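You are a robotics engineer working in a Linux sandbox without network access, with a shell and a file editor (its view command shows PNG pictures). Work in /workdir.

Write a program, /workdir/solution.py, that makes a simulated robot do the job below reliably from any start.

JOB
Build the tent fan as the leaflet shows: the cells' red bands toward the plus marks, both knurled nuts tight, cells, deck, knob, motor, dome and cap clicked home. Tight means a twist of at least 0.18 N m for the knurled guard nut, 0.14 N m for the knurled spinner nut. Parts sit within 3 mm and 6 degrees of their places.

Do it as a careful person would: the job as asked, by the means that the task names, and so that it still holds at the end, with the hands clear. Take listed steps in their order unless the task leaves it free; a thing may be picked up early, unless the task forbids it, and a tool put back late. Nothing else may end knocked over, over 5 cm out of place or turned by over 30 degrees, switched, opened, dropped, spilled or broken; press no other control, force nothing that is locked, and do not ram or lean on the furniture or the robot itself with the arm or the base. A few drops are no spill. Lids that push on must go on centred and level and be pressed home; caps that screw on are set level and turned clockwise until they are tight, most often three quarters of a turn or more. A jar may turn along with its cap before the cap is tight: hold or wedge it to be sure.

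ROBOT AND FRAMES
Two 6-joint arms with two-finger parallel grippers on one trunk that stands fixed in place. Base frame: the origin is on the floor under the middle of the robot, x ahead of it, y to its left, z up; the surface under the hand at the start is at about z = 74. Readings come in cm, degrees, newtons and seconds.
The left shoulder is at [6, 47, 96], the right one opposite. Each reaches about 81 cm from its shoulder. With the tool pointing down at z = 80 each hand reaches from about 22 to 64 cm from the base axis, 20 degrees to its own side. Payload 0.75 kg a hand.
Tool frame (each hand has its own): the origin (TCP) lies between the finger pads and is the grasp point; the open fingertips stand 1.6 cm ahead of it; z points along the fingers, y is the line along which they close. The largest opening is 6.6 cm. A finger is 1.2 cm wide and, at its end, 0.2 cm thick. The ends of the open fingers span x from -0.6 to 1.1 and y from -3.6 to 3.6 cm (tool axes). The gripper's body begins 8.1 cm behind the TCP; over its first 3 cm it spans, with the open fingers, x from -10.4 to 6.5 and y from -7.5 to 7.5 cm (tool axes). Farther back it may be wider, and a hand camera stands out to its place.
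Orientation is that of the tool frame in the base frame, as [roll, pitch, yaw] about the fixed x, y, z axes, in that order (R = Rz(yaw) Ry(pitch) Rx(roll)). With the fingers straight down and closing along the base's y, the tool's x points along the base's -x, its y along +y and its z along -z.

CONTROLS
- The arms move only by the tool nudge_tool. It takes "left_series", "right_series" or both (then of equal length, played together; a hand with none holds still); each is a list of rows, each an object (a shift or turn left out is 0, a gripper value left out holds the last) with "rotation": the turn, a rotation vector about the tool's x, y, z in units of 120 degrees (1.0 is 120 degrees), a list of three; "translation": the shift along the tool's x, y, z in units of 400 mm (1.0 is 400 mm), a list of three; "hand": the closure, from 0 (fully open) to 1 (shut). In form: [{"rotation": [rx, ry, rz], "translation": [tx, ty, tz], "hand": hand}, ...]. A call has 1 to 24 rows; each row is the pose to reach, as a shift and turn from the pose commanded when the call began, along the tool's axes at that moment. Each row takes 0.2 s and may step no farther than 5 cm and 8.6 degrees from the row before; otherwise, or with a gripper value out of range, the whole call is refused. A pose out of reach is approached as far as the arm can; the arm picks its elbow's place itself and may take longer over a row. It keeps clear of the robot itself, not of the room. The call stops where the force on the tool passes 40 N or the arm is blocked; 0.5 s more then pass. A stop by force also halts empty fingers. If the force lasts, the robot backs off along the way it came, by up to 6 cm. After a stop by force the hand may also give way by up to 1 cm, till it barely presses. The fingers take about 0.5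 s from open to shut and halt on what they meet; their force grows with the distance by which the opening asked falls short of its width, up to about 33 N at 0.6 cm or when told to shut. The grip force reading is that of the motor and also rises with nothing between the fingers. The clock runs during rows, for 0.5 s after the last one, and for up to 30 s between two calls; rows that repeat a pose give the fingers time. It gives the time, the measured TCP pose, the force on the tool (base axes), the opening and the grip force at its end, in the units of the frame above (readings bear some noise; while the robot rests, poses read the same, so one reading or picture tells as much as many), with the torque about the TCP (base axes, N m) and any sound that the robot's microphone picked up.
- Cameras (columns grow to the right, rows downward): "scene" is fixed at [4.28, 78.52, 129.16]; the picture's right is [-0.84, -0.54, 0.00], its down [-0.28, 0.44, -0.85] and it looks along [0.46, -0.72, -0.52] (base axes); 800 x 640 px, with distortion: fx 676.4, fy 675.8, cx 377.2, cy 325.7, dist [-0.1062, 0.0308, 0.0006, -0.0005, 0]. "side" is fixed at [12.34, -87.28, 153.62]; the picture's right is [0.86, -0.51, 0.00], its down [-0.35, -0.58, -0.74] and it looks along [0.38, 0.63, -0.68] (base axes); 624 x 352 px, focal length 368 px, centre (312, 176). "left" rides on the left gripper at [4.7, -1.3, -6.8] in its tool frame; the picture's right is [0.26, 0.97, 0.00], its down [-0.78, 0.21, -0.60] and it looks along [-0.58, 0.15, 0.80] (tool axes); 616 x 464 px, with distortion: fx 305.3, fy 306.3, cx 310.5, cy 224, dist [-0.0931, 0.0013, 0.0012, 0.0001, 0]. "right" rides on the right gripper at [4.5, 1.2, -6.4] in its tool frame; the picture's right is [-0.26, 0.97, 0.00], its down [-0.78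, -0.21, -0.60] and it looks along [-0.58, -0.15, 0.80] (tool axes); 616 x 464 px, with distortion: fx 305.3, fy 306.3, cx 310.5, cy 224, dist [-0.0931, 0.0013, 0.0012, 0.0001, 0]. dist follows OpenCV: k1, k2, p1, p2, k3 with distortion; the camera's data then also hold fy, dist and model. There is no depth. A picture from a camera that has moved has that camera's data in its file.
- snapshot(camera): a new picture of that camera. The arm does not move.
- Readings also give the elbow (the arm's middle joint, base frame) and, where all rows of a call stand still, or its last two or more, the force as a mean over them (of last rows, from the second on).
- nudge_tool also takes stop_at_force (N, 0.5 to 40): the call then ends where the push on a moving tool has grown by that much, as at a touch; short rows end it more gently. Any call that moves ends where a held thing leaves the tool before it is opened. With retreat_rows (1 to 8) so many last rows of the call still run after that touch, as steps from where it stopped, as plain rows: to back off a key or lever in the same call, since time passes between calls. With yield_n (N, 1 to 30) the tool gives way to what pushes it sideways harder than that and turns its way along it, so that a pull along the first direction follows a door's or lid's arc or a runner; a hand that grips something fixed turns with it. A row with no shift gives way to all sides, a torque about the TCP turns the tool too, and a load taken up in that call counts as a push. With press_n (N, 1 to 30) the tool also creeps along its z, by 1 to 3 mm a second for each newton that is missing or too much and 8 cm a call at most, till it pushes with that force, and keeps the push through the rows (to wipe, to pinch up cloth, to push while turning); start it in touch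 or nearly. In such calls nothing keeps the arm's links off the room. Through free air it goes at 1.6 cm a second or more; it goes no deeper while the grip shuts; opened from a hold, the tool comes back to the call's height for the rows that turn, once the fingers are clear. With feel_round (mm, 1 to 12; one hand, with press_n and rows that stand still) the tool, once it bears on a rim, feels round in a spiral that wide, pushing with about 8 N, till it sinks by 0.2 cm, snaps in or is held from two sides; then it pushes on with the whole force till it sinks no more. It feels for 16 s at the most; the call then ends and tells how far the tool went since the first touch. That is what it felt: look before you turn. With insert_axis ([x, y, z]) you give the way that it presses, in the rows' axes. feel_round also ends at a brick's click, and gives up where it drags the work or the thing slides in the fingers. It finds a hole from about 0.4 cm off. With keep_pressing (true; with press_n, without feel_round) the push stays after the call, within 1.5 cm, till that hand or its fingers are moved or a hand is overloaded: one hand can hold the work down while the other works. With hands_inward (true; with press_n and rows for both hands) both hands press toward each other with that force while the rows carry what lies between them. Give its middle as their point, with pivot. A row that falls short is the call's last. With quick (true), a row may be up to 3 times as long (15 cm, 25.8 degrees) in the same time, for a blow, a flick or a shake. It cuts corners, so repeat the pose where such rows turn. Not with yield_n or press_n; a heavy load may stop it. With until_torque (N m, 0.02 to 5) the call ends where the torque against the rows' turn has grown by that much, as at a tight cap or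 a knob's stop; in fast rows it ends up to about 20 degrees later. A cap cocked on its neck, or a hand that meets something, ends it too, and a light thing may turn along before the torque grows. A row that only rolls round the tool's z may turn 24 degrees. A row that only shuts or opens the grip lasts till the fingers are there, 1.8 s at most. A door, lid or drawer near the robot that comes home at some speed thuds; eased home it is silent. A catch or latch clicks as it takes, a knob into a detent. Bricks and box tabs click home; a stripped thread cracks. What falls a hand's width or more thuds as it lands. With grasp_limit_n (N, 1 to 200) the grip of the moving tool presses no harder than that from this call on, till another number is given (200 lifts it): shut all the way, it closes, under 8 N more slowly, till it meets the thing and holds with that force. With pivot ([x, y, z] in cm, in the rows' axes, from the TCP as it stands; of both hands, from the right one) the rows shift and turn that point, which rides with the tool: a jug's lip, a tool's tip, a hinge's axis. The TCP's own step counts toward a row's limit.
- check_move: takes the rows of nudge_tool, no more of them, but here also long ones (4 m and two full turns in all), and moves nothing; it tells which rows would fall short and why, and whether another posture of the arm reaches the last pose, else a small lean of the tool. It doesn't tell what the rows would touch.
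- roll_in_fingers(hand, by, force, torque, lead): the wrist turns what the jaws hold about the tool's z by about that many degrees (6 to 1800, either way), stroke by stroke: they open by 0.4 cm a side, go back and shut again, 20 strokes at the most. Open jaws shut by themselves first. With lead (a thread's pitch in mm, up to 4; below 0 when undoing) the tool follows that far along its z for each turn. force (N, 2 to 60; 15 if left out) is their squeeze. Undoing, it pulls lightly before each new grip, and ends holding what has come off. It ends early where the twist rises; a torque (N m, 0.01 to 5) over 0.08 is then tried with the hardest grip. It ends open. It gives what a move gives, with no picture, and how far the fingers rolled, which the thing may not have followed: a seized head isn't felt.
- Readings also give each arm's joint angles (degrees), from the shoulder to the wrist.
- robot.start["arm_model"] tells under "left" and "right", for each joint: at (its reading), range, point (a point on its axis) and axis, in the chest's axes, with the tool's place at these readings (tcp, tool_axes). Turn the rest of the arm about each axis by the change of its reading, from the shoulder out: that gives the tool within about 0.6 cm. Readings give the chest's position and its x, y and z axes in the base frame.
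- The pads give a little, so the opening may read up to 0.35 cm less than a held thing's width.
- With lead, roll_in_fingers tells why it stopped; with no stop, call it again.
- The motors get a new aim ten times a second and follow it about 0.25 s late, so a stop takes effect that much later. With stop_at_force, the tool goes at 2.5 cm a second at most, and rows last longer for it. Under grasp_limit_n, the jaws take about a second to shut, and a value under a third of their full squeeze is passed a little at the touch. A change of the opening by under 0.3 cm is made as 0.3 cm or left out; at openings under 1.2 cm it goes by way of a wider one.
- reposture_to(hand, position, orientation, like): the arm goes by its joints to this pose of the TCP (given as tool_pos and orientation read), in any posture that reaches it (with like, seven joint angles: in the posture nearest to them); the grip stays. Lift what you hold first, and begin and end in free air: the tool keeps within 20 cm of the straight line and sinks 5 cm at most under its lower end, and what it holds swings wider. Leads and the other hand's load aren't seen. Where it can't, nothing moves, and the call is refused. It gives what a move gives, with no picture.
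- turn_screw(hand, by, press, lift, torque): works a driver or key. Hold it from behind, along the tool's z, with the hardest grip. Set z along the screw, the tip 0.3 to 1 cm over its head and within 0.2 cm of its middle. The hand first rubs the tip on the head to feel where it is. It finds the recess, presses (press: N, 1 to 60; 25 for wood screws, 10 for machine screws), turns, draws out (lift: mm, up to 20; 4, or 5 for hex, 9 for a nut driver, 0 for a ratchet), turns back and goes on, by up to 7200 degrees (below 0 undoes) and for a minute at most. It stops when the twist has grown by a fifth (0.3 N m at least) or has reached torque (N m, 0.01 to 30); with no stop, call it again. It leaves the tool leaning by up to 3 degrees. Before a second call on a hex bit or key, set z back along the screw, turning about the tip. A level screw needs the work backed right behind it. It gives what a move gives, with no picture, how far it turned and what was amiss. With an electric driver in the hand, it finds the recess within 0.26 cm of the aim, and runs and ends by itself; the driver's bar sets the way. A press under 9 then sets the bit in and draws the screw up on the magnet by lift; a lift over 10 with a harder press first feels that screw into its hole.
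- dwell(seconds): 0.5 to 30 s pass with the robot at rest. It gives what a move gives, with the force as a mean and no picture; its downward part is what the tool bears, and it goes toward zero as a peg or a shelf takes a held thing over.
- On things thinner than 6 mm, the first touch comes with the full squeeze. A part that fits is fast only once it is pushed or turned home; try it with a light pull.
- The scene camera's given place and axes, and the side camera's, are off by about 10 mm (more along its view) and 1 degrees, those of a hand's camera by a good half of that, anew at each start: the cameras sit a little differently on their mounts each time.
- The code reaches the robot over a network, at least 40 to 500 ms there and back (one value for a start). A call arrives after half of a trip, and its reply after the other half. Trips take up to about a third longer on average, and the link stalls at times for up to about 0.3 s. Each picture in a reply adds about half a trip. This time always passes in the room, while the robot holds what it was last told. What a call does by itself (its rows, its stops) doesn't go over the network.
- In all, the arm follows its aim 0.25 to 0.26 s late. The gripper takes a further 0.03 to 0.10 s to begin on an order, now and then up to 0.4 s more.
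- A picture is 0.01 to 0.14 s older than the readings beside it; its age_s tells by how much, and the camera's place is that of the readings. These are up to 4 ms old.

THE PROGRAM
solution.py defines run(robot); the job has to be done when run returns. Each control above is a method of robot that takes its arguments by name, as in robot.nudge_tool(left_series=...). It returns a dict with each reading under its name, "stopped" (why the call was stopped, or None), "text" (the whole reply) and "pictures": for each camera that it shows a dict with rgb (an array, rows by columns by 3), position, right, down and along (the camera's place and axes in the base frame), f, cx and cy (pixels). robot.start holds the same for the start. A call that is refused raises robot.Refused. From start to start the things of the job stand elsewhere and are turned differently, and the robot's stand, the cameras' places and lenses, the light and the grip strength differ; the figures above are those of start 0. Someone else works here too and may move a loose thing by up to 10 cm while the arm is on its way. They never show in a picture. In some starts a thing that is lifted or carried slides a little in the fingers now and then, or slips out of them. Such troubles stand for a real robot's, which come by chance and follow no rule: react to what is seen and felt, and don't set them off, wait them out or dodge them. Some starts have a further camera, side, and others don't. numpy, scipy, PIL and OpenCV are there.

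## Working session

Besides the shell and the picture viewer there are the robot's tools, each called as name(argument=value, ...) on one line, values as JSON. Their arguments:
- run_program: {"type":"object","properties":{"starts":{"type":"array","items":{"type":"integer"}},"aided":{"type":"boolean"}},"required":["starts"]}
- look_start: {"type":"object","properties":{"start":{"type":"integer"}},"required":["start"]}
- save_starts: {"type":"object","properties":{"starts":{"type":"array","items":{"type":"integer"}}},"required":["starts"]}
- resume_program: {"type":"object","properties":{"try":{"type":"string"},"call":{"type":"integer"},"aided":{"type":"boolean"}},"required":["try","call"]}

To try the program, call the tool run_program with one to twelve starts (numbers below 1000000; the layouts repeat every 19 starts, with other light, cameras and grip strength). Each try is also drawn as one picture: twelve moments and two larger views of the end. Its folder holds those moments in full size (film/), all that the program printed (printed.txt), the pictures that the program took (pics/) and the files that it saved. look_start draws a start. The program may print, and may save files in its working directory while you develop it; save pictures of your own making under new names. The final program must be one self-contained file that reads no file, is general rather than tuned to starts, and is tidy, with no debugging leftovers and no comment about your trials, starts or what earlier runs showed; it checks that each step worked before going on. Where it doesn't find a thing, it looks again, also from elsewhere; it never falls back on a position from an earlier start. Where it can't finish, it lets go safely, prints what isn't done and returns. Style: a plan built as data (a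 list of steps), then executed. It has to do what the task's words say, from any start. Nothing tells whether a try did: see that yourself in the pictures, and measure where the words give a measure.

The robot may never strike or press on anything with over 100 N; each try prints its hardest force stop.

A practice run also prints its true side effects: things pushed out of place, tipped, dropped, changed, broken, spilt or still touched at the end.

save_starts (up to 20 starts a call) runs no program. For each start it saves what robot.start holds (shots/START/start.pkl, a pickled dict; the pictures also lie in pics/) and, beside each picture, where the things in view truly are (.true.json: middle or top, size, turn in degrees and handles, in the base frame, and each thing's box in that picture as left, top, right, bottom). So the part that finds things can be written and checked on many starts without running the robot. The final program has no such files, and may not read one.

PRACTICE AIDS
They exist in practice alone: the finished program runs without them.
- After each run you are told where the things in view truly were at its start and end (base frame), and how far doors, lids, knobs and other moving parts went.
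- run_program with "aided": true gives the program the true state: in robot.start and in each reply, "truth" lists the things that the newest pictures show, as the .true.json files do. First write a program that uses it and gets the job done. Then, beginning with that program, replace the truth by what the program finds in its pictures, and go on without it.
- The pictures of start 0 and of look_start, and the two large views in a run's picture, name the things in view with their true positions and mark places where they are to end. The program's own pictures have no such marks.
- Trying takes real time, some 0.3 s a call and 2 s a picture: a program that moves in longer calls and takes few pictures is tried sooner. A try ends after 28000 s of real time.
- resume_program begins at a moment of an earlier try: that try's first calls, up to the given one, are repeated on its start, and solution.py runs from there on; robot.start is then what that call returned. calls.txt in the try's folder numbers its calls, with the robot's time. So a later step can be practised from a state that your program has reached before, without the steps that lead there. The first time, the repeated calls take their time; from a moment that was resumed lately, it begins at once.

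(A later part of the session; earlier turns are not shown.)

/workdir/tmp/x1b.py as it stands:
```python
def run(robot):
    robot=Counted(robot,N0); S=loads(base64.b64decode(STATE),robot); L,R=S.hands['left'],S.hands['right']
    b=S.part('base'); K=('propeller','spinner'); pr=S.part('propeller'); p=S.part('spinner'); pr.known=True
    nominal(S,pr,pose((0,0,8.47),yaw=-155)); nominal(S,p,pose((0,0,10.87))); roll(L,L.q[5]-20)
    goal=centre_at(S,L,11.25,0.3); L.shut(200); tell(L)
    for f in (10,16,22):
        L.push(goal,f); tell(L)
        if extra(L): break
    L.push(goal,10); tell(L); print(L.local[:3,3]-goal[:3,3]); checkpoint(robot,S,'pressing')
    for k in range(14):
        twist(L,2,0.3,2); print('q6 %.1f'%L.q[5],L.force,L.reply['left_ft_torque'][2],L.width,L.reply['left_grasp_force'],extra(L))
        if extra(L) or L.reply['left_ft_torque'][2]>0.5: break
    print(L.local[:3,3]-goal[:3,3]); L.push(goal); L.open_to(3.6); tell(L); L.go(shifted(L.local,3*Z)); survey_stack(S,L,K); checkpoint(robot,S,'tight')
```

```bash
cd /workdir && ls && wc -l src/*.py tmp/x1.py tmp/x1b.py && cat src/a_geom.py src/b_mesh.py
```

```text
build.py
crop.py
dev.py
mont.py
pics
py
runs
shots
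solution.py
src
start0
tmp
   90 src/a_geom.py
  137 src/b_mesh.py
  101 src/c_parts.py
  147 src/d_vision.py
   57 src/e_arm.py
  107 src/ex_lib.py
  157 src/f_belief.py
  129 src/g_motion.py
   68 src/h_sight.py
   78 src/i_room.py
   68 src/j_grasps.py
  135 tmp/x1.py
   13 tmp/x1b.py
 1287 total
import math
from collections import namedtuple
from functools import cached_property

import cv2
import numpy as np
from scipy.linalg import block_diag
from scipy.spatial.transform import Rotation

# ---------------------------------------------------------------- geometry
# Lengths are in cm. A pose is a 4 x 4 matrix; a step is (shift, rotation vector).

X, Y, Z = np.eye(3)
inv, norm = np.linalg.inv, np.linalg.norm


def unit(v):
    return np.asarray(v, float) / norm(v)


def spin(vector):
    return cv2.Rodrigues(np.asarray(vector, float))[0]


def spin_vector(matrix):
    return Rotation.from_matrix(matrix[:3, :3]).as_rotvec()


def pose(place=(0, 0, 0), axes=None, yaw=0.0):
    out = np.eye(4)
    out[:3, :3] = spin(Z * math.radians(yaw)) @ (np.eye(3) if axes is None else axes)
    out[:3, 3] = place
    return out


def turn(axis, degrees):
    return pose(axes=spin(unit(axis) * math.radians(degrees)))


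def step_pose(step):
    return pose(step[:3], spin(step[3:6]))


def pose_step(frame):
    return np.concatenate([frame[:3, 3], spin_vector(frame)])


def adjoint(frame):
    """Turns a step in the frame's own axes into the same step in its parent's axes."""
    out = np.zeros((6, 6))
    out[:3, :3] = out[3:, 3:] = frame[:3, :3]
    out[:3, 3:] = np.cross(frame[:3, 3], frame[:3, :3].T).T
    return out


def shifted(frame, by):
    return pose(by) @ frame


def carry(frame, points):
    return np.asarray(points, float) @ frame[:3, :3].T + frame[:3, 3]


def yaw_of(vector):
    return math.degrees(math.atan2(vector[1], vector[0]))


def wrap(degrees, period=360.0):
    return (degrees + period / 2) % period - period / 2


def angle(a, b):
    return math.degrees(math.atan2(norm(np.cross(a, b)), np.dot(a, b)))


def aligning(a, b):
    """The smallest rotation that takes direction a to direction b."""
    axis = np.cross(a, b)
    return spin(axis / max(norm(axis), 1e-12) * math.radians(angle(a, b)))


def gap(a, b):
    """Distance and angle (degrees) between two poses."""
    step = pose_step(inv(a) @ b)
    return norm(step[:3]), math.degrees(norm(step[3:]))


def blend(a, b, share):
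    return a @ step_pose(pose_step(inv(a) @ b) * share)


# ---------------------------------------------------------------- meshes

# Each paint's brightness, red against blue and green against both (logarithms, relative to the
# table's), then how far each of the three may stray.
COLOURS = {
    "table": (0.0, 0.0, 0.0, 0.45, 0.1, 0.07), "green": (-0.42, 0.25, 0.125, 0.45, 0.09, 0.075),
    "black": (-0.5, 0.21, -0.02, 0.65, 0.09, 0.06), "finger": (-0.95, 0.2, -0.01, 0.8, 0.1, 0.07),
    "cream": (0.53, 0.31, 0.0, 0.35, 0.085, 0.06), "white": (0.58, 0.22, -0.01, 0.4, 0.08, 0.06),
    "orange": (0.0, 0.9, 0.02, 0.45, 0.3, 0.12), "blue": (-0.2, -0.62, 0.15, 0.45, 0.3, 0.14),
    "red": (-0.25, 0.72, -0.25, 0.45, 0.27, 0.17), "grey": (0.24, 0.19, -0.02, 0.45, 0.08, 0.06),
    "board": (-0.27, 0.12, 0.2, 0.4, 0.11, 0.11), "steel": (0.1, 0.13, -0.01, 0.9, 0.15, 0.06),
    "hole": (-0.8, 0.05, 0.0, 0.8, 0.15, 0.08),
}
PAINT = {name: index for index, name in enumerate(COLOURS)}


class Shape:
    """A mesh of flat quadrangles with the edges by which it is tracked."""

    def __init__(self):
        self.points, self.faces, self.paints, self.edges = [], [], [], []

    def solid(self, points, faces, paints, tracked=True):
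        first, first_face, open_edges = len(self.points), len(self.faces), {}
        self.points += [tuple(p) for p in points]
        for index, face in enumerate(faces):
            face = [first + corner for corner in face]
            self.faces.append(face + face[-1:] * (4 - len(face)))
            self.paints.append(PAINT[paints if isinstance(paints, str) else paints[index]])
            for a, b in zip(face, face[1:] + face[:1]) if tracked else ():
                if (b, a) in open_edges:
                    self.edges.append((a, b, first_face + index, open_edges.pop((b, a))))
                else:
                    open_edges[a, b] = first_face + index
        return self

    def loft(self, loops, paints, tracked=True, closed=False):
        """Joins anticlockwise loops that run up the outside; the ends are capped or joined."""
        size, count = len(loops[0]), len(loops)
        paints = [paints] * (count + 1) if isinstance(paints, str) else paints
        points, faces, colours = list(np.concatenate(loops)), [], []
        for level in range(count if closed else count - 1):
            low, high = level * size, (level + 1) % count * size
            faces += [(low + k, low + (k + 1) % size, high + (k + 1) % size, high + k) for k in range(size)]
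            colours += [paints[level]] * size
        for level, order in () if closed else ((0, -1), (count - 1, 1)):
            points.append(np.mean(loops[level], axis=0))
            faces += [(len(points) - 1, level * size + k, level * size + (k + 1) % size)[::order]
                      for k in range(size)]
            colours += [paints[min(level, count - 2)]] * size
        return self.solid(points, faces, colours, tracked)

    def lathe(self, profile, paints, at=(0, 0), sides=32, **how):
        angles = np.arange(sides) * 2 * math.pi / sides
        ring = np.stack([np.cos(angles), np.sin(angles), 0 * angles], 1) * (1 + (math.pi / sides) ** 2 / 3)
        return self.loft([ring * r + (*at, z) for r, z in profile], paints, **how)

    def square(self, profile, paints, corner=0.0, **how):
        """Like lathe, for a square section with cut corners."""
        def loop(r, z):
            c = max(corner - (profile[0][0] - r) * 0.6, 0.01) if corner else 0
            quarter = [(r, r - c, z), (r - c, r, z)] if corner else [(r, r, z)]
            return np.concatenate([carry(turn(Z, 90 * k), quarter) for k in range(4)])
        return self.loft([loop(r, z) for r, z in profile], paints, **how)

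    def spokes(self, path, thickness, paint):
        """Twenty wires along a path of (radius, height)."""
        path = np.array([(r, 0, z) for r, z in path])
        loops = [[point + thickness * (math.cos(a) * Y + math.sin(a) * np.cross(unit(ahead), Y))
                  for a in np.radians(range(0, 360, 60))] for point, ahead in zip(path, np.gradient(path, axis=0))]
        for yaw in range(0, 360, 18):
            self.loft([carry(turn(Z, yaw), loop) for loop in loops], paint)
        return self

    def box(self, xs, ys, zs, paint, tracked=True):
        points = [(x, y, z) for z in zs for y in ys for x in xs]
        faces = [(0, 2, 3, 1), (4, 5, 7, 6), (0, 1, 5, 4), (2, 6, 7, 3), (0, 4, 6, 2), (1, 3, 7, 5)]
        return self.solid(points, faces, paint, tracked)

    def done(self):
        self.points, self.faces = np.array(self.points, float), np.array(self.faces)
        self.paints, self.edges = np.array(self.paints), np.array(self.edges, int).reshape(-1, 4)
        corners = self.points[self.faces]
        normals = np.cross(corners[:, 2] - corners[:, 0], corners[:, 3] - corners[:, 1])
        self.normals = normals / np.maximum(norm(normals, axis=1, keepdims=True), 1e-12)
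        one, other = self.edges[:, 2], self.edges[:, 3]
        convex = ((corners[other].mean(1) - corners[one].mean(1)) * self.normals[one]).sum(1) < 0
        self.sharp = (convex & ((self.normals[one] * self.normals[other]).sum(1) < 0.6)
                      | (self.paints[one] != self.paints[other]))
        self.middle = (self.points.min(0) + self.points.max(0)) / 2
        self.radius = norm(self.points - self.middle, axis=1).max()
        return self

    @cached_property
    def cloud(self):
        """Points all over the surface, about half a centimetre apart."""
        points = []
        for a, b, c, d in self.points[self.faces]:
            u, v = (np.linspace(0, 1, 2 + int(max(norm(one), norm(other)) / 0.4))
                    for one, other in ((b - a, c - d), (d - a, c - b)))
            near, far = a + u[:, None] * (b - a), d + u[:, None] * (c - d)
            points.append((near + v[:, None, None] * (far - near)).reshape(-1, 3))
        points = np.concatenate(points)
        points = points[np.argsort(-norm(points - self.middle, axis=1))]
        return points[np.unique(np.floor(points / 0.5), axis=0, return_index=True)[1]]

    def facing(self, frame):
        """Which faces show to an eye at the origin of the frame in which the shape has this pose."""
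        eye = inv(frame)[:3, 3]
        return ((eye - self.points[self.faces[:, 0]]) * self.normals).sum(1) > 0


def cast(rays, bodies):
    """Depth, paint, normal and body index met by rays from the origin; bodies are (shape, pose)."""
    count = len(rays)
    depth, paint = np.full(count, 1e3), np.zeros(count, int)
    normal, owner = np.zeros((count, 3)), np.full(count, -1)
    rays, headings = rays.astype(np.float32), rays / norm(rays, axis=1, keepdims=True)
    for index, (shape, frame) in enumerate(bodies):
        near = np.flatnonzero(norm(np.cross(headings, carry(frame, shape.middle)), axis=1) < shape.radius)
        if not len(near):
            continue
        shown = np.flatnonzero(shape.facing(frame))
        corners = carry(frame, shape.points)[shape.faces[shown]]
        sides = np.cross(np.roll(corners, -1, 1), corners).astype(np.float32)
        ray, face = np.nonzero(np.logical_and.reduce([rays[near] @ sides[:, k].T >= 0 for k in range(4)]))
        ray = near[ray]
        normals = shape.normals[shown[face]] @ frame[:3, :3].T
        far = (corners[face, 0] * normals).sum(1) / np.minimum((rays[ray] * normals).sum(1), -1e-9)
        order = np.argsort(-far)
        order = order[(far[order] > 0) & (far[order] < depth[ray[order]])]
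        hit = ray[order]
        depth[hit], paint[hit] = far[order], shape.paints[shown[face[order]]]
        normal[hit], owner[hit] = normals[order], index
    return depth, paint, normal, owner
```

```bash
cd /workdir && cat src/c_parts.py src/d_vision.py
```

```text
# ---------------------------------------------------------------- the parts
# Each part's frame has its origin in the middle of its underside, z up as it sits in the fan.

CELL_BAYS = (-4.2, -1.4, 1.4, 4.2)
PEGS = ((-2.0, -4.3), (2.4, -4.3))


def base_shape():
    rim = [(6.345 + 0.155 * math.cos(a), 2.845 + 0.155 * math.sin(a)) for a in np.radians(range(0, 181, 45))]
    shape = Shape().square([(6.5, 0.45), *rim, (6.19, 0.5)], "green", corner=0.25)
    for ys, mark in (((5.33, 6.08), "red"), ((-2.07, -1.58), "black")):
        shape.box((-5.55, 5.55), ys, (0.5, 1.8), "green")
        for x in CELL_BAYS:
            shape.box((x - 0.645, x + 0.645), ys, (1.8, 1.81), mark)
    for x in (0.0, 4.6):
        shape.box((x - 0.15, x + 0.15), (-5.4, -3.2), (0.5, 1.15), "green")
    for peg in PEGS:
        shape.lathe([(0.335, 0.5), (0.335, 1.15)], "green", at=peg, sides=12)
    return shape


def cell_shape():
    profile = [(0.75, -3.25), (0.9, -3.1), (0.9, 1.65), (0.9, 2.65), (0.9, 3.1), (0.75, 3.25)]
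    return Shape().lathe(profile, ["blue", "blue", "red", "blue", "blue"], sides=24)


def board_shape():
    shape = Shape().box((-4, 4), (-1.3, 1.3), (0, 0.16), "board")
    shape.box((-1.8, -0.25), (-0.67, 0.67), (0.16, 1.03), "black")
    shape.box((2.42, 3.58), (-0.58, 0.58), (0.16, 0.82), "steel")
    return shape.lathe([(0.28, 0.82), (0.28, 3.2)], "steel", at=(3, 0), sides=12)


def deck_shape():
    shape = Shape().square([(6.07, 0), (6.07, 0.5), (6.5, 0.5), (6.5, 0.8)], "black")
    shape.lathe([(2.4, 0.8), (2.4, 1.8)], "black")
    shape.lathe([(0.55, 0.8), (0.55, 0.81)], "hole", at=(4.2, -4.3), sides=16)
    return shape.box((-1.356, 1.356), (-1.356, 1.356), (1.8, 1.81), "finger")


def motor_shape():
    profile = [(1.63, 1), (1.63, 3), (1.1, 3), (1.1, 4.4), (0.8, 4.7), (0.6, 4.7), (0.6, 4.95), (0.3, 4.95),
               (0.3, 8.1), (0.17, 8.3)]
    shape = Shape().square([(1.29, 0), (1.29, 1)], "black")
    return shape.lathe(profile, ["steel"] * 2 + ["black"] * 3 + ["steel"] * 4, sides=24)


def ring(outer, inner, low, high, paint, shape=None, sides=32, bevel=0.0):
    bore = [(inner + bevel, high), (inner, high - bevel), (inner, low + bevel), (inner + bevel, low)]
    profile = [(outer, low), (outer, high)] + (bore if bevel else bore[1:3])
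    return (shape or Shape()).lathe(profile, paint, closed=True, sides=sides)


def bowl_shape():
    shape = ring(3.13, 1.17, 0, 0.26, "cream", ring(7.55, 7.24, 1.17, 3.8, "cream", sides=64))
    return shape.spokes([(3.1, 0.12), (6.43, 0.37), (7.27, 1.17)], 0.15, "cream")


def propeller_shape():
    shape = ring(1.51, 0.33, 0, 2.44, "orange")
    stations = ((1.5, -24, 24), (3.05, -21, 31), (4.83, -15.7, 35.4), (6.02, -8.6, 35.2), (6.71, 3.8, 26.6))
    for yaw in range(0, 360, 72):
        shape.loft([np.array([carry(turn(Z, yaw + side), (r, 0, z))
                              for side, z in ((low, 0.33), (high, 1.33), (high, 1.36), (low, 0.36))])
                    for r, low, high in stations], "orange")
    return shape


def dome_shape():
    profile = [(7.9, 0), (7.9, 0.97), (7.2, 0.97), (7.2, 0.6), (7.6, 0.6), (7.6, 0)]
    shape = Shape().lathe(profile, "green", closed=True, sides=64)
    shape.lathe([(2.4, 3.0), (2.4, 4.2), (1.58, 4.2), (1.58, 3.5)], "green")
    return shape.spokes([(2.4, 3.12), (6.38, 2.54), (7.42, 0.97)], 0.133, "green")


SHAPES = {name: shape.done() for name, shape in dict(
    base=base_shape(), deck=deck_shape(), bowl=bowl_shape(), dome=dome_shape(), propeller=propeller_shape(),
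    cell=cell_shape(), board=board_shape(), motor=motor_shape(),
    sleeve=ring(2.92, 2.39, 0, 2.87, "white", bevel=0.1),
    cap=Shape().lathe([(1.5, 0), (1.5, 0.65), (2.1, 0.65), (2.1, 1.24), (0.8, 1.4)], "cream"),
    nut=ring(2.09, 1.12, 0, 1.17, "black", bevel=0.05),
    spinner=Shape().lathe([(1.295, 0), (1.295, 1.17), (0.8, 1.5), (0.3, 1.6)], "grey"),
    knob=Shape().lathe([(1.1, 0), (1.1, 1.27), (0.95, 1.4)], "orange")).items()}


def finger_shape(width):
    """The two fingers in the tool's frame; only their straight front halves are tracked."""
    front = [[(1.91, 0.62, -3.7), (1.9, 2.49, -3.7), (-2.0, 2.39, -3.7), (-2.01, 0.52, -3.7)],
             [(0.872, 0, 1.536), (0.842, 0.19, 1.566), (-0.137, 0.19, 1.527), (-0.137, 0, 1.527)]]
    back = [[(ahead, inner, z), (ahead, outer, z), (behind, outer, z), (behind, inner - 0.13, z)]
            for ahead, behind, inner, outer, z in (
                (1.8, -3.2, 1.0, 3.2, -8), (1.85, -2.6, 0.92, 2.9, -5.95), (2.5, -2.5, 0.9, 2.8, -5.55),
                (2.8, -2.35, 0.85, 2.6, -5.0), (2.55, -2.15, 0.78, 2.4, -4.45), (2.0, -1.9, 0.68, 2.2, -3.7))]
    shape = Shape()
    for sign in (1, -1):
        for loops in (front, back):
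            shape.loft([((np.array(loop) + Y * width / 2) * (1, sign, 1))[::sign] for loop in loops],
                       "finger", tracked=loops is front)
    return shape.done()

# ---------------------------------------------------------------- pictures and edge fitting

OPPONENT = np.array([[1 / 3, 1 / 3, 1 / 3], [0.5, 0, -0.5], [-0.25, 0.5, -0.25]], np.float32)
TONES, LEEWAY = np.hsplit(np.array(list(COLOURS.values())), 2)
DARK_LIFT = 12.0


class Picture:
    """A picture with its lens, its colours taken relative to the table's."""

    def __init__(self, data, table_tone=None):
        self.rgb = data["rgb"].astype(np.float32)
        self.size = np.array(self.rgb.shape[1::-1])
        self.focal = np.array([data["f"], data.get("fy", data["f"])], float)
        self.centre = np.array([data["cx"], data["cy"]], float)
        self.dist = np.array(data.get("dist", np.zeros(5)), float)
        u, _, vt = np.linalg.svd(np.array([data["right"], data["down"], data["along"]], float).T)
        self.told = pose(data["position"], u @ vt)
        tones = self.tones(self.rgb[::4, ::4].reshape(-1, 3), 0.0)
        bluish = tones[(tones[:, 1] < -0.1) & (tones[:, 1] > -0.45) & (tones[:, 2] > 0) & (tones[:, 0] > 4.2)]
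        enough = len(bluish) > len(tones) / 12 or table_tone is None
        self.table_tone = np.median(bluish if len(bluish) else tones, axis=0) if enough else table_tone

    def tones(self, rgb, reference=None):
        return np.log(np.maximum(rgb, 0) + DARK_LIFT) @ OPPONENT.T - (self.table_tone if reference is None else reference)

    def project(self, points):
        x, y = (points[..., :2] / np.maximum(points[..., 2:], 0.1)).T
        k1, k2, p1, p2, _ = self.dist
        r2 = np.minimum(x * x + y * y, 3.0)
        gain = 1 + r2 * (k1 + k2 * r2)
        bent = np.stack([x * gain + 2 * p1 * x * y + p2 * (r2 + 2 * x * x),
                         y * gain + 2 * p2 * x * y + p1 * (r2 + 2 * y * y)]).T
        return bent * self.focal + self.centre

    def rays(self, pixels):
        pixels = np.asarray(pixels, float).reshape(-1, 2)
        rays = np.column_stack([(pixels - self.centre) / self.focal, np.ones(len(pixels))])
        for _ in range(8):
            rays[:, :2] += (pixels - self.project(rays)) / self.focal * 1.1
        return rays

    def inside(self, pixels, margin=0):
        return ((pixels > margin) & (pixels < self.size - 1 - margin)).all(-1)

    def sample(self, pixels):
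        return cv2.remap(self.rgb, pixels.astype(np.float32), None, cv2.INTER_CUBIC, borderMode=cv2.BORDER_REPLICATE)


def tone_misfit(tones, paint, shade=0.0):
    """Squared distance of colours from those of a paint."""
    return (((tones - TONES[paint] - np.multiply.outer(shade, X)) / LEEWAY[paint]) ** 2).sum(-1)


class Outline:
    """Points on the edges of one body that show in a picture, each with the edges found near it."""

    def __init__(self, picture, bodies, index, up, reach, spacing=3.0):
        self.picture, (shape, frame) = picture, bodies[index]
        shown, (a, b, one, other) = shape.facing(frame), shape.edges.T
        edges = np.flatnonzero((shown[one] != shown[other]) | (shown[one] & shape.sharp))
        ends = carry(frame, shape.points)
        edges = edges[np.minimum(ends[a[edges], 2], ends[b[edges], 2]) > 1.0]
        flat = picture.project(ends)
        lengths = np.minimum(norm(flat[a[edges]] - flat[b[edges]], axis=1), 600) + 1e-9
        marks = np.arange(spacing / 2, lengths.sum(), max(spacing, lengths.sum() / 900))
        which = np.searchsorted(np.cumsum(lengths), marks)
        share = ((np.cumsum(lengths)[which] - marks) / lengths[which])[:, None]
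        start, end = shape.points[a[edges[which]]], shape.points[b[edges[which]]]
        points = start + share * (end - start)
        seen = carry(frame, points)
        pixels = picture.project(seen)
        along = picture.project(carry(frame, points + 0.01 * (end - start))) - pixels
        across = along[:, ::-1] * (1, -1) / np.maximum(norm(along, axis=1, keepdims=True), 1e-9)
        beside = pixels[:, None] + np.array([-2.4, -0.5, 0.5, 2.4])[:, None] * across[:, None]
        depth, paint, normal, owner = (v.reshape(len(pixels), 4, *v.shape[1:])
                                       for v in cast(picture.rays(beside), bodies))
        shade = np.where(owner < 0, 0.0, 0.3 * (normal @ up - 1))
        tone = TONES[paint] + shade[..., None] * X
        own = (owner[:, 1:3] == index) & (np.abs(depth[:, 1:3] - seen[:, 2:]) < 0.35)
        change = norm(np.diff(tone, axis=1), axis=2)
        foot = (shown[one] != shown[other])[edges[which]] & (np.abs(depth[:, 1] - depth[:, 2]) < 0.3)
        clean = np.where(paint[:, 1] != paint[:, 2], (paint[:, 0] == paint[:, 1]) & (paint[:, 2] == paint[:, 3]),
                         (change[:, 0] < 0.08) & (change[:, 1] > 0.17) & (change[:, 2] < 0.08) & ~foot)
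        keep = (picture.inside(pixels, 5) & own.any(1) & clean & (depth.min(1) > seen[:, 2] - 0.8)
                & (depth[:, 1:3].min(1) > seen[:, 2] - 0.35))
        self.points, self.pixels, self.across = points[keep], pixels[keep], across[keep]
        self.paint, self.shade, self.own = paint[keep, 1:3], shade[keep, 1:3], own[keep]
        self.count, self.clearness = len(self.points), np.where(self.paint[:, 0] == self.paint[:, 1], 0.25, 1.0)
        self.offsets, self.worth, self.brighter = np.zeros((3, self.count, 5))
        if self.count and reach:
            self.search(reach)

    def search(self, reach):
        picture, rows = self.picture, np.arange(self.count)[:, None]
        steps = np.arange(-2 * int(reach + 4), 2 * int(reach + 4) + 1) / 2
        lines = self.pixels[:, None] + steps[:, None] * self.across[:, None]
        along = (self.across[:, ::-1] * (1, -1))[:, None]
        profile = sum(picture.sample(lines + k * along) for k in (-1.1, 0, 1.1)) / 3
        slope = np.gradient(cv2.GaussianBlur(profile, (7, 1), 1.1), 0.5, axis=1)
        strength = norm(slope, axis=2)
        mid, before, after = strength[:, 5:-5], strength[:, 4:-6], strength[:, 6:-4]
        left = picture.tones((profile[:, :-10] + profile[:, 1:-9]) / 2)
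        right = picture.tones((profile[:, 10:] + profile[:, 9:-1]) / 2)
        worst = np.where(self.own, 9.0, 4.5)
        misfit = sum(np.minimum(tone_misfit(tones, self.paint[:, [k]], self.shade[:, [k]]), worst[:, [k]])
                     for k, tones in enumerate((left, right)))
        expected = TONES[self.paint[:, 1]] - TONES[self.paint[:, 0]] + np.diff(self.shade) * X
        weights = np.where((self.paint[:, :1] == self.paint[:, 1:]), 1.0, (0.4, 1.6, 1.6))
        expected, found = (expected * weights)[:, None], (right - left) * weights[:, None]
        agreement = (expected * found).sum(2) / (norm(expected, axis=2) * norm(found, axis=2) + 1e-6)
        agreement[(self.paint == PAINT["steel"]).any(1) & (self.paint != PAINT["black"]).all(1)] = 0.7
        contrast = mid / (profile[:, 5:-5].mean(2) + 40.0)
        worth = (np.exp(-misfit / 5) * np.clip(agreement + 0.1, 0, 1) * contrast ** 2 / (contrast ** 2 + 0.06 ** 2)
                 * ((mid >= before) & (mid > after)))
        best = np.argsort(-worth, axis=1)[:, :5]
        # Each edge is placed along the colour direction that shading and shadows disturb least.
        sides = [profile[rows, best + k] for k in (0, 10)]
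        spread = 36.0 * np.eye(3) + sum(0.03 * side[..., None] * side[..., None, :] for side in sides)
        direction = np.linalg.solve(spread, (sides[1] - sides[0])[..., None])
        near = (slope[rows[..., None], best[..., None] + np.arange(1, 10)] @ direction)[..., 0]
        peak = np.argmax(near[..., 1:-1], axis=2)[..., None]
        before, mid, after = (np.take_along_axis(near, peak + k, 2)[..., 0] for k in range(3))
        finer = np.clip(0.25 * (before - after) / np.minimum(before - 2 * mid + after, -1e-9), -0.25, 0.25)
        self.offsets = steps[best + 2 + peak[..., 0]] + finer
        self.worth, self.brighter = worth[rows, best], np.tanh(3 * (right - left)[rows, best, 0])

    def moved(self, frame):
        """How far each point lies across its edge from where it was sampled."""
        return ((self.picture.project(carry(frame, self.points)) - self.pixels) * self.across).sum(1)

    def pull(self, frame, blur, bloom=0.0):
        """Misfit, weight and brighter side of each point, the edges weighted by their nearness."""
        off = self.offsets + bloom * self.brighter - self.moved(frame)[:, None]
        weight = self.worth * np.exp(-0.5 * (off / blur) ** 2)
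        total = weight.sum(1) + 1e-12
        return (weight * off).sum(1) / total, total / (total + 0.06), (weight * self.brighter).sum(1) / total

    def slopes(self, frame):
        """Derivatives of moved() by a step of the body in its own axes."""
        seen = carry(frame, self.points)
        flat = self.picture.project(seen)
        by_shift = np.stack([((self.picture.project(seen + 1e-3 * axis) - flat) * self.across).sum(1) / 1e-3
                             for axis in frame[:3, :3].T], 1)
        return np.hstack([by_shift, np.cross(self.points, by_shift)])
```

```bash
cd /workdir && cat src/e_arm.py src/f_belief.py src/g_motion.py
```

```text
# ---------------------------------------------------------------- arm kinematics

SIDE = {"left": -1, "right": 1}
UPPER_ARM, FOREARM, HAND, ELBOW_BEND = 30.59, 30.0, 19.97, 11.25
JOINT_RANGE = np.array([[-175, 175], [-104, 70], [17, 178], [-175, 175], [-105, 126], [-175, 175]], float)
DOWN = np.diag([-1.0, 1.0, -1.0])


def shoulder(side):
    return np.array([6.0, -47.0 * SIDE[side], 96.0])


def about_z(degrees):
    c, s = math.cos(math.radians(degrees)), math.sin(math.radians(degrees))
    return np.array([[c, -s, 0], [s, c, 0], [0, 0, 1]])


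def about_y(degrees):
    c, s = math.cos(math.radians(degrees)), math.sin(math.radians(degrees))
    return np.array([[c, 0, s], [0, 1, 0], [-s, 0, c]])


def chain(side, q):
    """The tool's pose, and a point on each joint's axis with that axis."""
    sign, top = SIDE[side], shoulder(side)
    waist = about_z(sign * q[0])
    elbow = top + waist @ about_y(q[1] + ELBOW_BEND)[:, 2] * UPPER_ARM
    forearm = waist @ about_y(q[1] + q[2]) @ about_z(sign * q[3])
    wrist = elbow + forearm[:, 2] * FOREARM
    tool = np.eye(4)
    tool[:3, :3] = forearm @ about_y(q[4]) @ about_z(sign * q[5])
    tool[:3, 3] = wrist + tool[:3, 2] * HAND
    axes = [sign * Z, waist[:, 1], waist[:, 1], sign * forearm[:, 2], forearm[:, 1], sign * tool[:3, 2]]
    return tool, np.array([top, top, elbow, wrist, wrist, wrist]), np.array(axes)


def forward(side, q):
    return chain(side, q)[0]


def inverse(side, tool):
    """Joint angles for a tool pose, elbow up and wrist bent down; out of reach, the arm is stretched."""
    sign, wrist = SIDE[side], tool[:3, 3] - tool[:3, 2] * HAND - shoulder(side)
    bend = math.acos(np.clip((wrist @ wrist - UPPER_ARM ** 2 - FOREARM ** 2) / (2 * UPPER_ARM * FOREARM), -1, 1))
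    lean = angle(wrist, Z) - yaw_of((UPPER_ARM + FOREARM * math.cos(bend), FOREARM * math.sin(bend)))
    q2, q3 = lean - ELBOW_BEND, math.degrees(bend) + ELBOW_BEND
    rest = (about_z(yaw_of(wrist)) @ about_y(q2 + q3)).T @ tool[:3, :3]
    return np.array([sign * yaw_of(wrist), q2, q3, sign * yaw_of(rest[:, 2]), angle(rest[:, 2], Z),
                     sign * yaw_of((-rest[2, 0], rest[2, 1]))])


def jacobian(side, q):
    """Step of the tool, in its own axes, for a degree of each joint."""
    tool, points, axes = chain(side, q)
    return math.radians(1) * np.hstack([np.cross(axes, tool[:3, 3] - points) @ tool[:3, :3], axes @ tool[:3, :3]]).T



# ---------------------------------------------------------------- what is known, and how well

TABLE = 74.0


def spread_of(shift, degrees):
    """Covariance of a step; each argument is one deviation or three."""
    return np.diag(np.concatenate([np.ones(3) * shift, np.ones(3) * np.radians(degrees)]) ** 2)


class Body:
    """Something with an uncertain pose in its parent's frame."""

    def __init__(self, local, parent=None, shape=None):
        self.local, self.parent, self.shape, self.slot = local, parent, shape, None

    def world(self):
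        return self.local if self.parent is None else self.parent.world() @ self.local

    def own_slopes(self):
        return np.eye(6)

    def correct(self, step):
        self.local = self.local @ step_pose(step)


class Belief:
    """A Kalman filter over the arms' errors, the cameras' mounts and the parts' poses."""

    def __init__(self):
        self.bodies, self.spread = [], np.zeros((0, 0))

    def add(self, body, spread):
        body.slot = slice(len(self.spread), len(self.spread) + len(spread))
        self.bodies.append(body)
        self.spread = np.pad(self.spread, (0, len(spread)))
        self.spread[body.slot, body.slot] = spread
        return body

    def slopes(self, body):
        """The step of a body, in its own axes, for a change of the state."""
        out, below = np.zeros((6, len(self.spread))), np.eye(4)
        while body is not None:
            if body.slot:
                out[:, body.slot] = adjoint(inv(below)) @ body.own_slopes()
            body, below = body.parent, body.local @ below
        return out

    def relative(self, body, other):
        """A body's pose in another's frame, and its slopes."""
        frame = body.world() if other is None else inv(other.world()) @ body.world()
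        return frame, self.slopes(body) - adjoint(inv(frame)) @ self.slopes(other)

    def fuse(self, slopes, noise, stiffness, pull):
        """Takes in a measurement of a step, given as the curvature and slope of its misfit."""
        link = self.spread @ slopes.T
        gain = link @ inv(np.eye(len(pull)) + stiffness @ (slopes @ link + noise))
        self.spread -= gain @ stiffness @ link.T
        self.spread = (self.spread + self.spread.T) / 2
        change = gain @ pull
        for body in self.bodies:
            body.correct(change[body.slot])

    def attach(self, body, parent):
        """From now on the body moves with this parent."""
        local, slopes = self.relative(body, parent)
        mapping = np.eye(len(self.spread))
        mapping[body.slot] = slopes
        self.spread, body.local, body.parent = mapping @ self.spread @ mapping.T, local, parent

    @staticmethod
    def in_own_axes(body, spread):
        turning = adjoint(pose(axes=body.world()[:3, :3].T))
        return turning @ spread @ turning.T

    def loosen(self, body, spread):
        """The body may have moved by so much, along the world's axes."""
        self.spread[body.slot, body.slot] += self.in_own_axes(body, spread)

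    def reset(self, body, local, parent, spread):
        body.local, body.parent = local, parent
        self.spread[body.slot], self.spread[:, body.slot] = 0, 0
        self.loosen(body, spread)


class Arm(Body):
    """The tool where it truly is: the readings with offsets of the joints and the stand, and some slack."""

    SLACK = spread_of(0.05, 0.13)

    def __init__(self, belief, side):
        super().__init__(np.eye(4))
        self.belief, self.side, self.q, self.errors = belief, side, np.zeros(6), np.zeros(18)
        belief.add(self, block_diag(np.diag([0.8, 0.6, 0.5, 2.3, 1.5, 3.0]) ** 2, spread_of(0.3, 0.35), self.SLACK))
        self.camera = belief.add(Body(np.eye(4), self), spread_of((0.5, 0.5, 1.0), 0.6))
        self.fingers = Body(np.eye(4), self)

    def stand(self):
        top = shoulder(self.side)
        return pose(top) @ step_pose(self.errors[6:12]) @ pose(-top)

    def tool_at(self, q):
        return self.stand() @ forward(self.side, q + self.errors[:6]) @ step_pose(self.errors[12:])

    def joints_for(self, tool):
        """The readings at which the tool truly has this pose."""
        return inverse(self.side, inv(step_pose(self.errors[12:]) @ inv(tool) @ self.stand())) - self.errors[:6]

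    def own_slopes(self):
        by_stand = adjoint(inv(self.local) @ pose(shoulder(self.side)))
        return np.hstack([jacobian(self.side, self.q + self.errors[:6]), by_stand, np.eye(6)])

    def correct(self, step):
        self.errors += step
        self.local = self.tool_at(self.q)

    def moved_to(self, told):
        """Takes a new reading; the farther the tool went, the less its old slack tells."""
        distance, degrees = gap(forward(self.side, self.q), told)
        kept, slack = math.exp(-distance / 20 - degrees / 60), slice(self.slot.stop - 6, self.slot.stop)
        self.belief.spread[slack] *= kept
        self.belief.spread[:, slack] *= kept
        self.belief.spread[slack, slack] += (1 - kept ** 2) * self.SLACK
        self.errors[12:] *= kept
        self.q = inverse(self.side, told)
        self.local = self.tool_at(self.q)


Fit = namedtuple("Fit", "frame share count stiffness pull")
MODEL_NOISE = spread_of(0.012, 0.08)


def fit_edges(picture, others, shape, start, spread, up):
    """Moves a shape from a pose in the camera's frame, known within this spread, onto the picture's edges."""
    frame, prior, blur = start, inv(spread), None
    outline = Outline(picture, [(shape, frame), *others], 0, up, 0, spacing=8.0)
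    if outline.count >= 3:
        slopes = outline.slopes(frame)
        blur = np.clip(np.sqrt(((slopes @ spread) * slopes).sum(1).mean()), 1.5, 16)
    while blur:
        outline = Outline(picture, [(shape, frame), *others], 0, up, 2.5 * blur + 1, spacing=3.0 + blur / 3)
        if outline.count < 6:
            break
        for _ in range(3):
            for _ in range(3):
                misfit, weight, _ = outline.pull(frame, blur)
                slopes, weight = outline.slopes(frame), weight / (blur ** 2 * (1 + outline.count / 100))
                stiffness, pull = slopes.T @ (slopes * weight[:, None]), slopes.T @ (weight * misfit)
                gone = pose_step(inv(start) @ frame)
                frame = frame @ step_pose(np.linalg.solve(stiffness + prior, pull - prior @ gone))
            if blur <= 0.8:
                share = np.average(outline.pull(frame, 0.6)[1], weights=outline.clearness)
                return Fit(frame, share, outline.count, stiffness, pull + stiffness @ gone)
            blur = max(0.7 * blur, 0.8)
    return Fit(start, 0.0, 0, None, None)


# ---------------------------------------------------------------- moving a hand

OPENING = 6.6
TIPS = np.array([0.3, 0.0, 1.55])
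# Degrees that each joint gives for a newton metre; the rolling joints bear no load in a push.
GIVE = np.array([0.0, 1 / 4.6, 1 / 3.95, 0.0, 1 / 2.0, 0.0])
DROOP = np.array([0.0, 0.35, 0.0, 0.0, 0.0, 0.0])


class Trouble(Exception):
    """Something did not go as planned."""


def reachable(q, spare=0.0):
    return ((q > JOINT_RANGE[:, 0] + 6 + spare) & (q < JOINT_RANGE[:, 1] - 6 - spare)).all() and q[4] > 15 + spare


def play(side, q):
    """How far friction lets each joint trail its command, either way (degrees)."""
    reach = norm((carry(forward(side, q), -11 * Z) - shoulder(side))[:2])
    return np.array([0.09, 0.06 + 0.016 * reach, 0.42, 0.2, 0.24, 0.13])


def between(side, start, end, pace):
    """Joint angles from start (left out) to end, in steps that a row may take."""
    count = 1
    while True:
        path = [start + (end - start) * share for share in np.linspace(0, 1, count + 1)]
        tools = [forward(side, q) for q in path]
        longest = max(max(np.divide(gap(a, b), (pace, 1.8 * pace))) for a, b in zip(tools, tools[1:]))
        if longest <= 1:
            return path[1:]
        count = math.ceil(count * longest)


class Hand(Arm):
    """Moves one arm, taking up the play of its joints, and keeps the belief in step with its readings."""

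    def __init__(self, robot, belief, side):
        super().__init__(belief, side)
        self.robot, self.closure, self.load, self.table_tone = robot, 0.0, None, None
        self.read(robot.start)
        self.lag = DROOP.copy()
        self.aim = self.q - self.lag
        self.mount = inv(forward(side, self.q)) @ Picture(robot.start["pictures"][side]).told
        self.camera.local = self.mount.copy()

    def read(self, reply):
        axes = Rotation.from_euler("xyz", reply[f"{self.side}_orientation"], degrees=True).as_matrix()
        self.moved_to(pose(reply[f"{self.side}_tool_pos"], axes))
        self.reply, self.width = reply, reply[f"{self.side}_gripper_width"]
        self.force = np.array(reply[f"{self.side}_ft_force"])

    def call(self, control, **arguments):
        self.read(getattr(self.robot, control)(**arguments))
        return self.reply

    def command(self, aims, **options):
        """Plays these joint commands as rows, and tells why they were stopped, if they were."""
        for first in range(0, len(aims), 20):
            origin, chunk = inv(forward(self.side, self.aim)), aims[first:first + 20]
            steps = [pose_step(origin @ forward(self.side, aim)) for aim in chunk]
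            rows = [dict(translation=(step[:3] / 40).tolist(), rotation=(np.degrees(step[3:]) / 120).tolist(),
                         hand=self.closure) for step in steps]
            self.call("nudge_tool", **{f"{self.side}_series": rows}, **options)
            self.aim = chunk[-1]
            if self.reply["stopped"]:
                self.aim, self.lag = self.q, DROOP.copy()
                return self.reply["stopped"]
        return None

    def aims_through(self, goals, pace):
        """Commands that make the readings pass through these joint angles."""
        aims, q = [self.aim], self.q
        for goal in goals:
            lag = np.where(np.abs(goal - q) < 0.06, self.lag, DROOP - np.sign(goal - q) * play(self.side, goal))
            if np.abs(lag - self.lag).max() > 0.8:
                aims += between(self.side, aims[-1], q - lag, 4.5)
            aims += between(self.side, aims[-1], goal - lag, pace)
            q, self.lag = goal, lag
        return aims[1:]

    def follow(self, goals, pace=4.0):
        """Goes through these joint angles in free air."""
        stopped = self.command(self.aims_through(goals, pace))
        if stopped:
            raise Trouble(f"the {self.side} arm was stopped: {stopped}")
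        self.aim = self.q - self.lag

    def line_to(self, tool):
        count = 1 + int(max(np.divide(gap(self.local, tool), (2.0, 6.0))))
        goals = [self.joints_for(blend(self.local, tool, (k + 1) / count)) for k in range(count)]
        if not all(reachable(q, -3) for q in goals):
            raise Trouble(f"the {self.side} arm cannot reach")
        return goals

    def go(self, tool, pace=2.0):
        self.follow(self.line_to(tool), pace)

    def creep(self, tool, point=TIPS):
        """A last small move of a point of the tool: the two joints with least friction take up its sideways error."""
        miss, light = carry(tool, point) - carry(self.local, point), [0, 4]
        goal = self.joints_for(shifted(self.local, miss[2] * Z))
        steps = self.local[:3, :3] @ (adjoint(pose(-point)) @ jacobian(self.side, self.q))[:3, light]
        goal[light] += np.linalg.lstsq(steps[:2], miss[:2], rcond=0.1)[0]
        self.follow([goal], 1.0)

    def push(self, tool, force=0.0):
        """Makes for a pose that may be blocked, and bears straight down there with so many newtons."""
        goal = self.joints_for(tool)
        torque = -force * tool[2, :3] @ jacobian(self.side, goal)[:3] / math.radians(1) / 100
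        aim = goal - self.lag + GIVE * torque
        return self.command(between(self.side, self.aim, aim, 0.4) + [aim])

    def open_to(self, width):
        self.closure = float(np.clip(1 - width / OPENING, 0, 1))
        self.command([self.aim] * 2)

    def shut(self, force):
        self.closure = 1.0
        self.command([self.aim] * 3, grasp_limit_n=force)

    def snapshot(self):
        picture = Picture(self.robot.snapshot(camera=self.side)["pictures"][self.side], self.table_tone)
        self.table_tone, self.fingers.shape = picture.table_tone, finger_shape(self.width)
        self.moved_to(picture.told @ inv(self.mount))
        return picture
```

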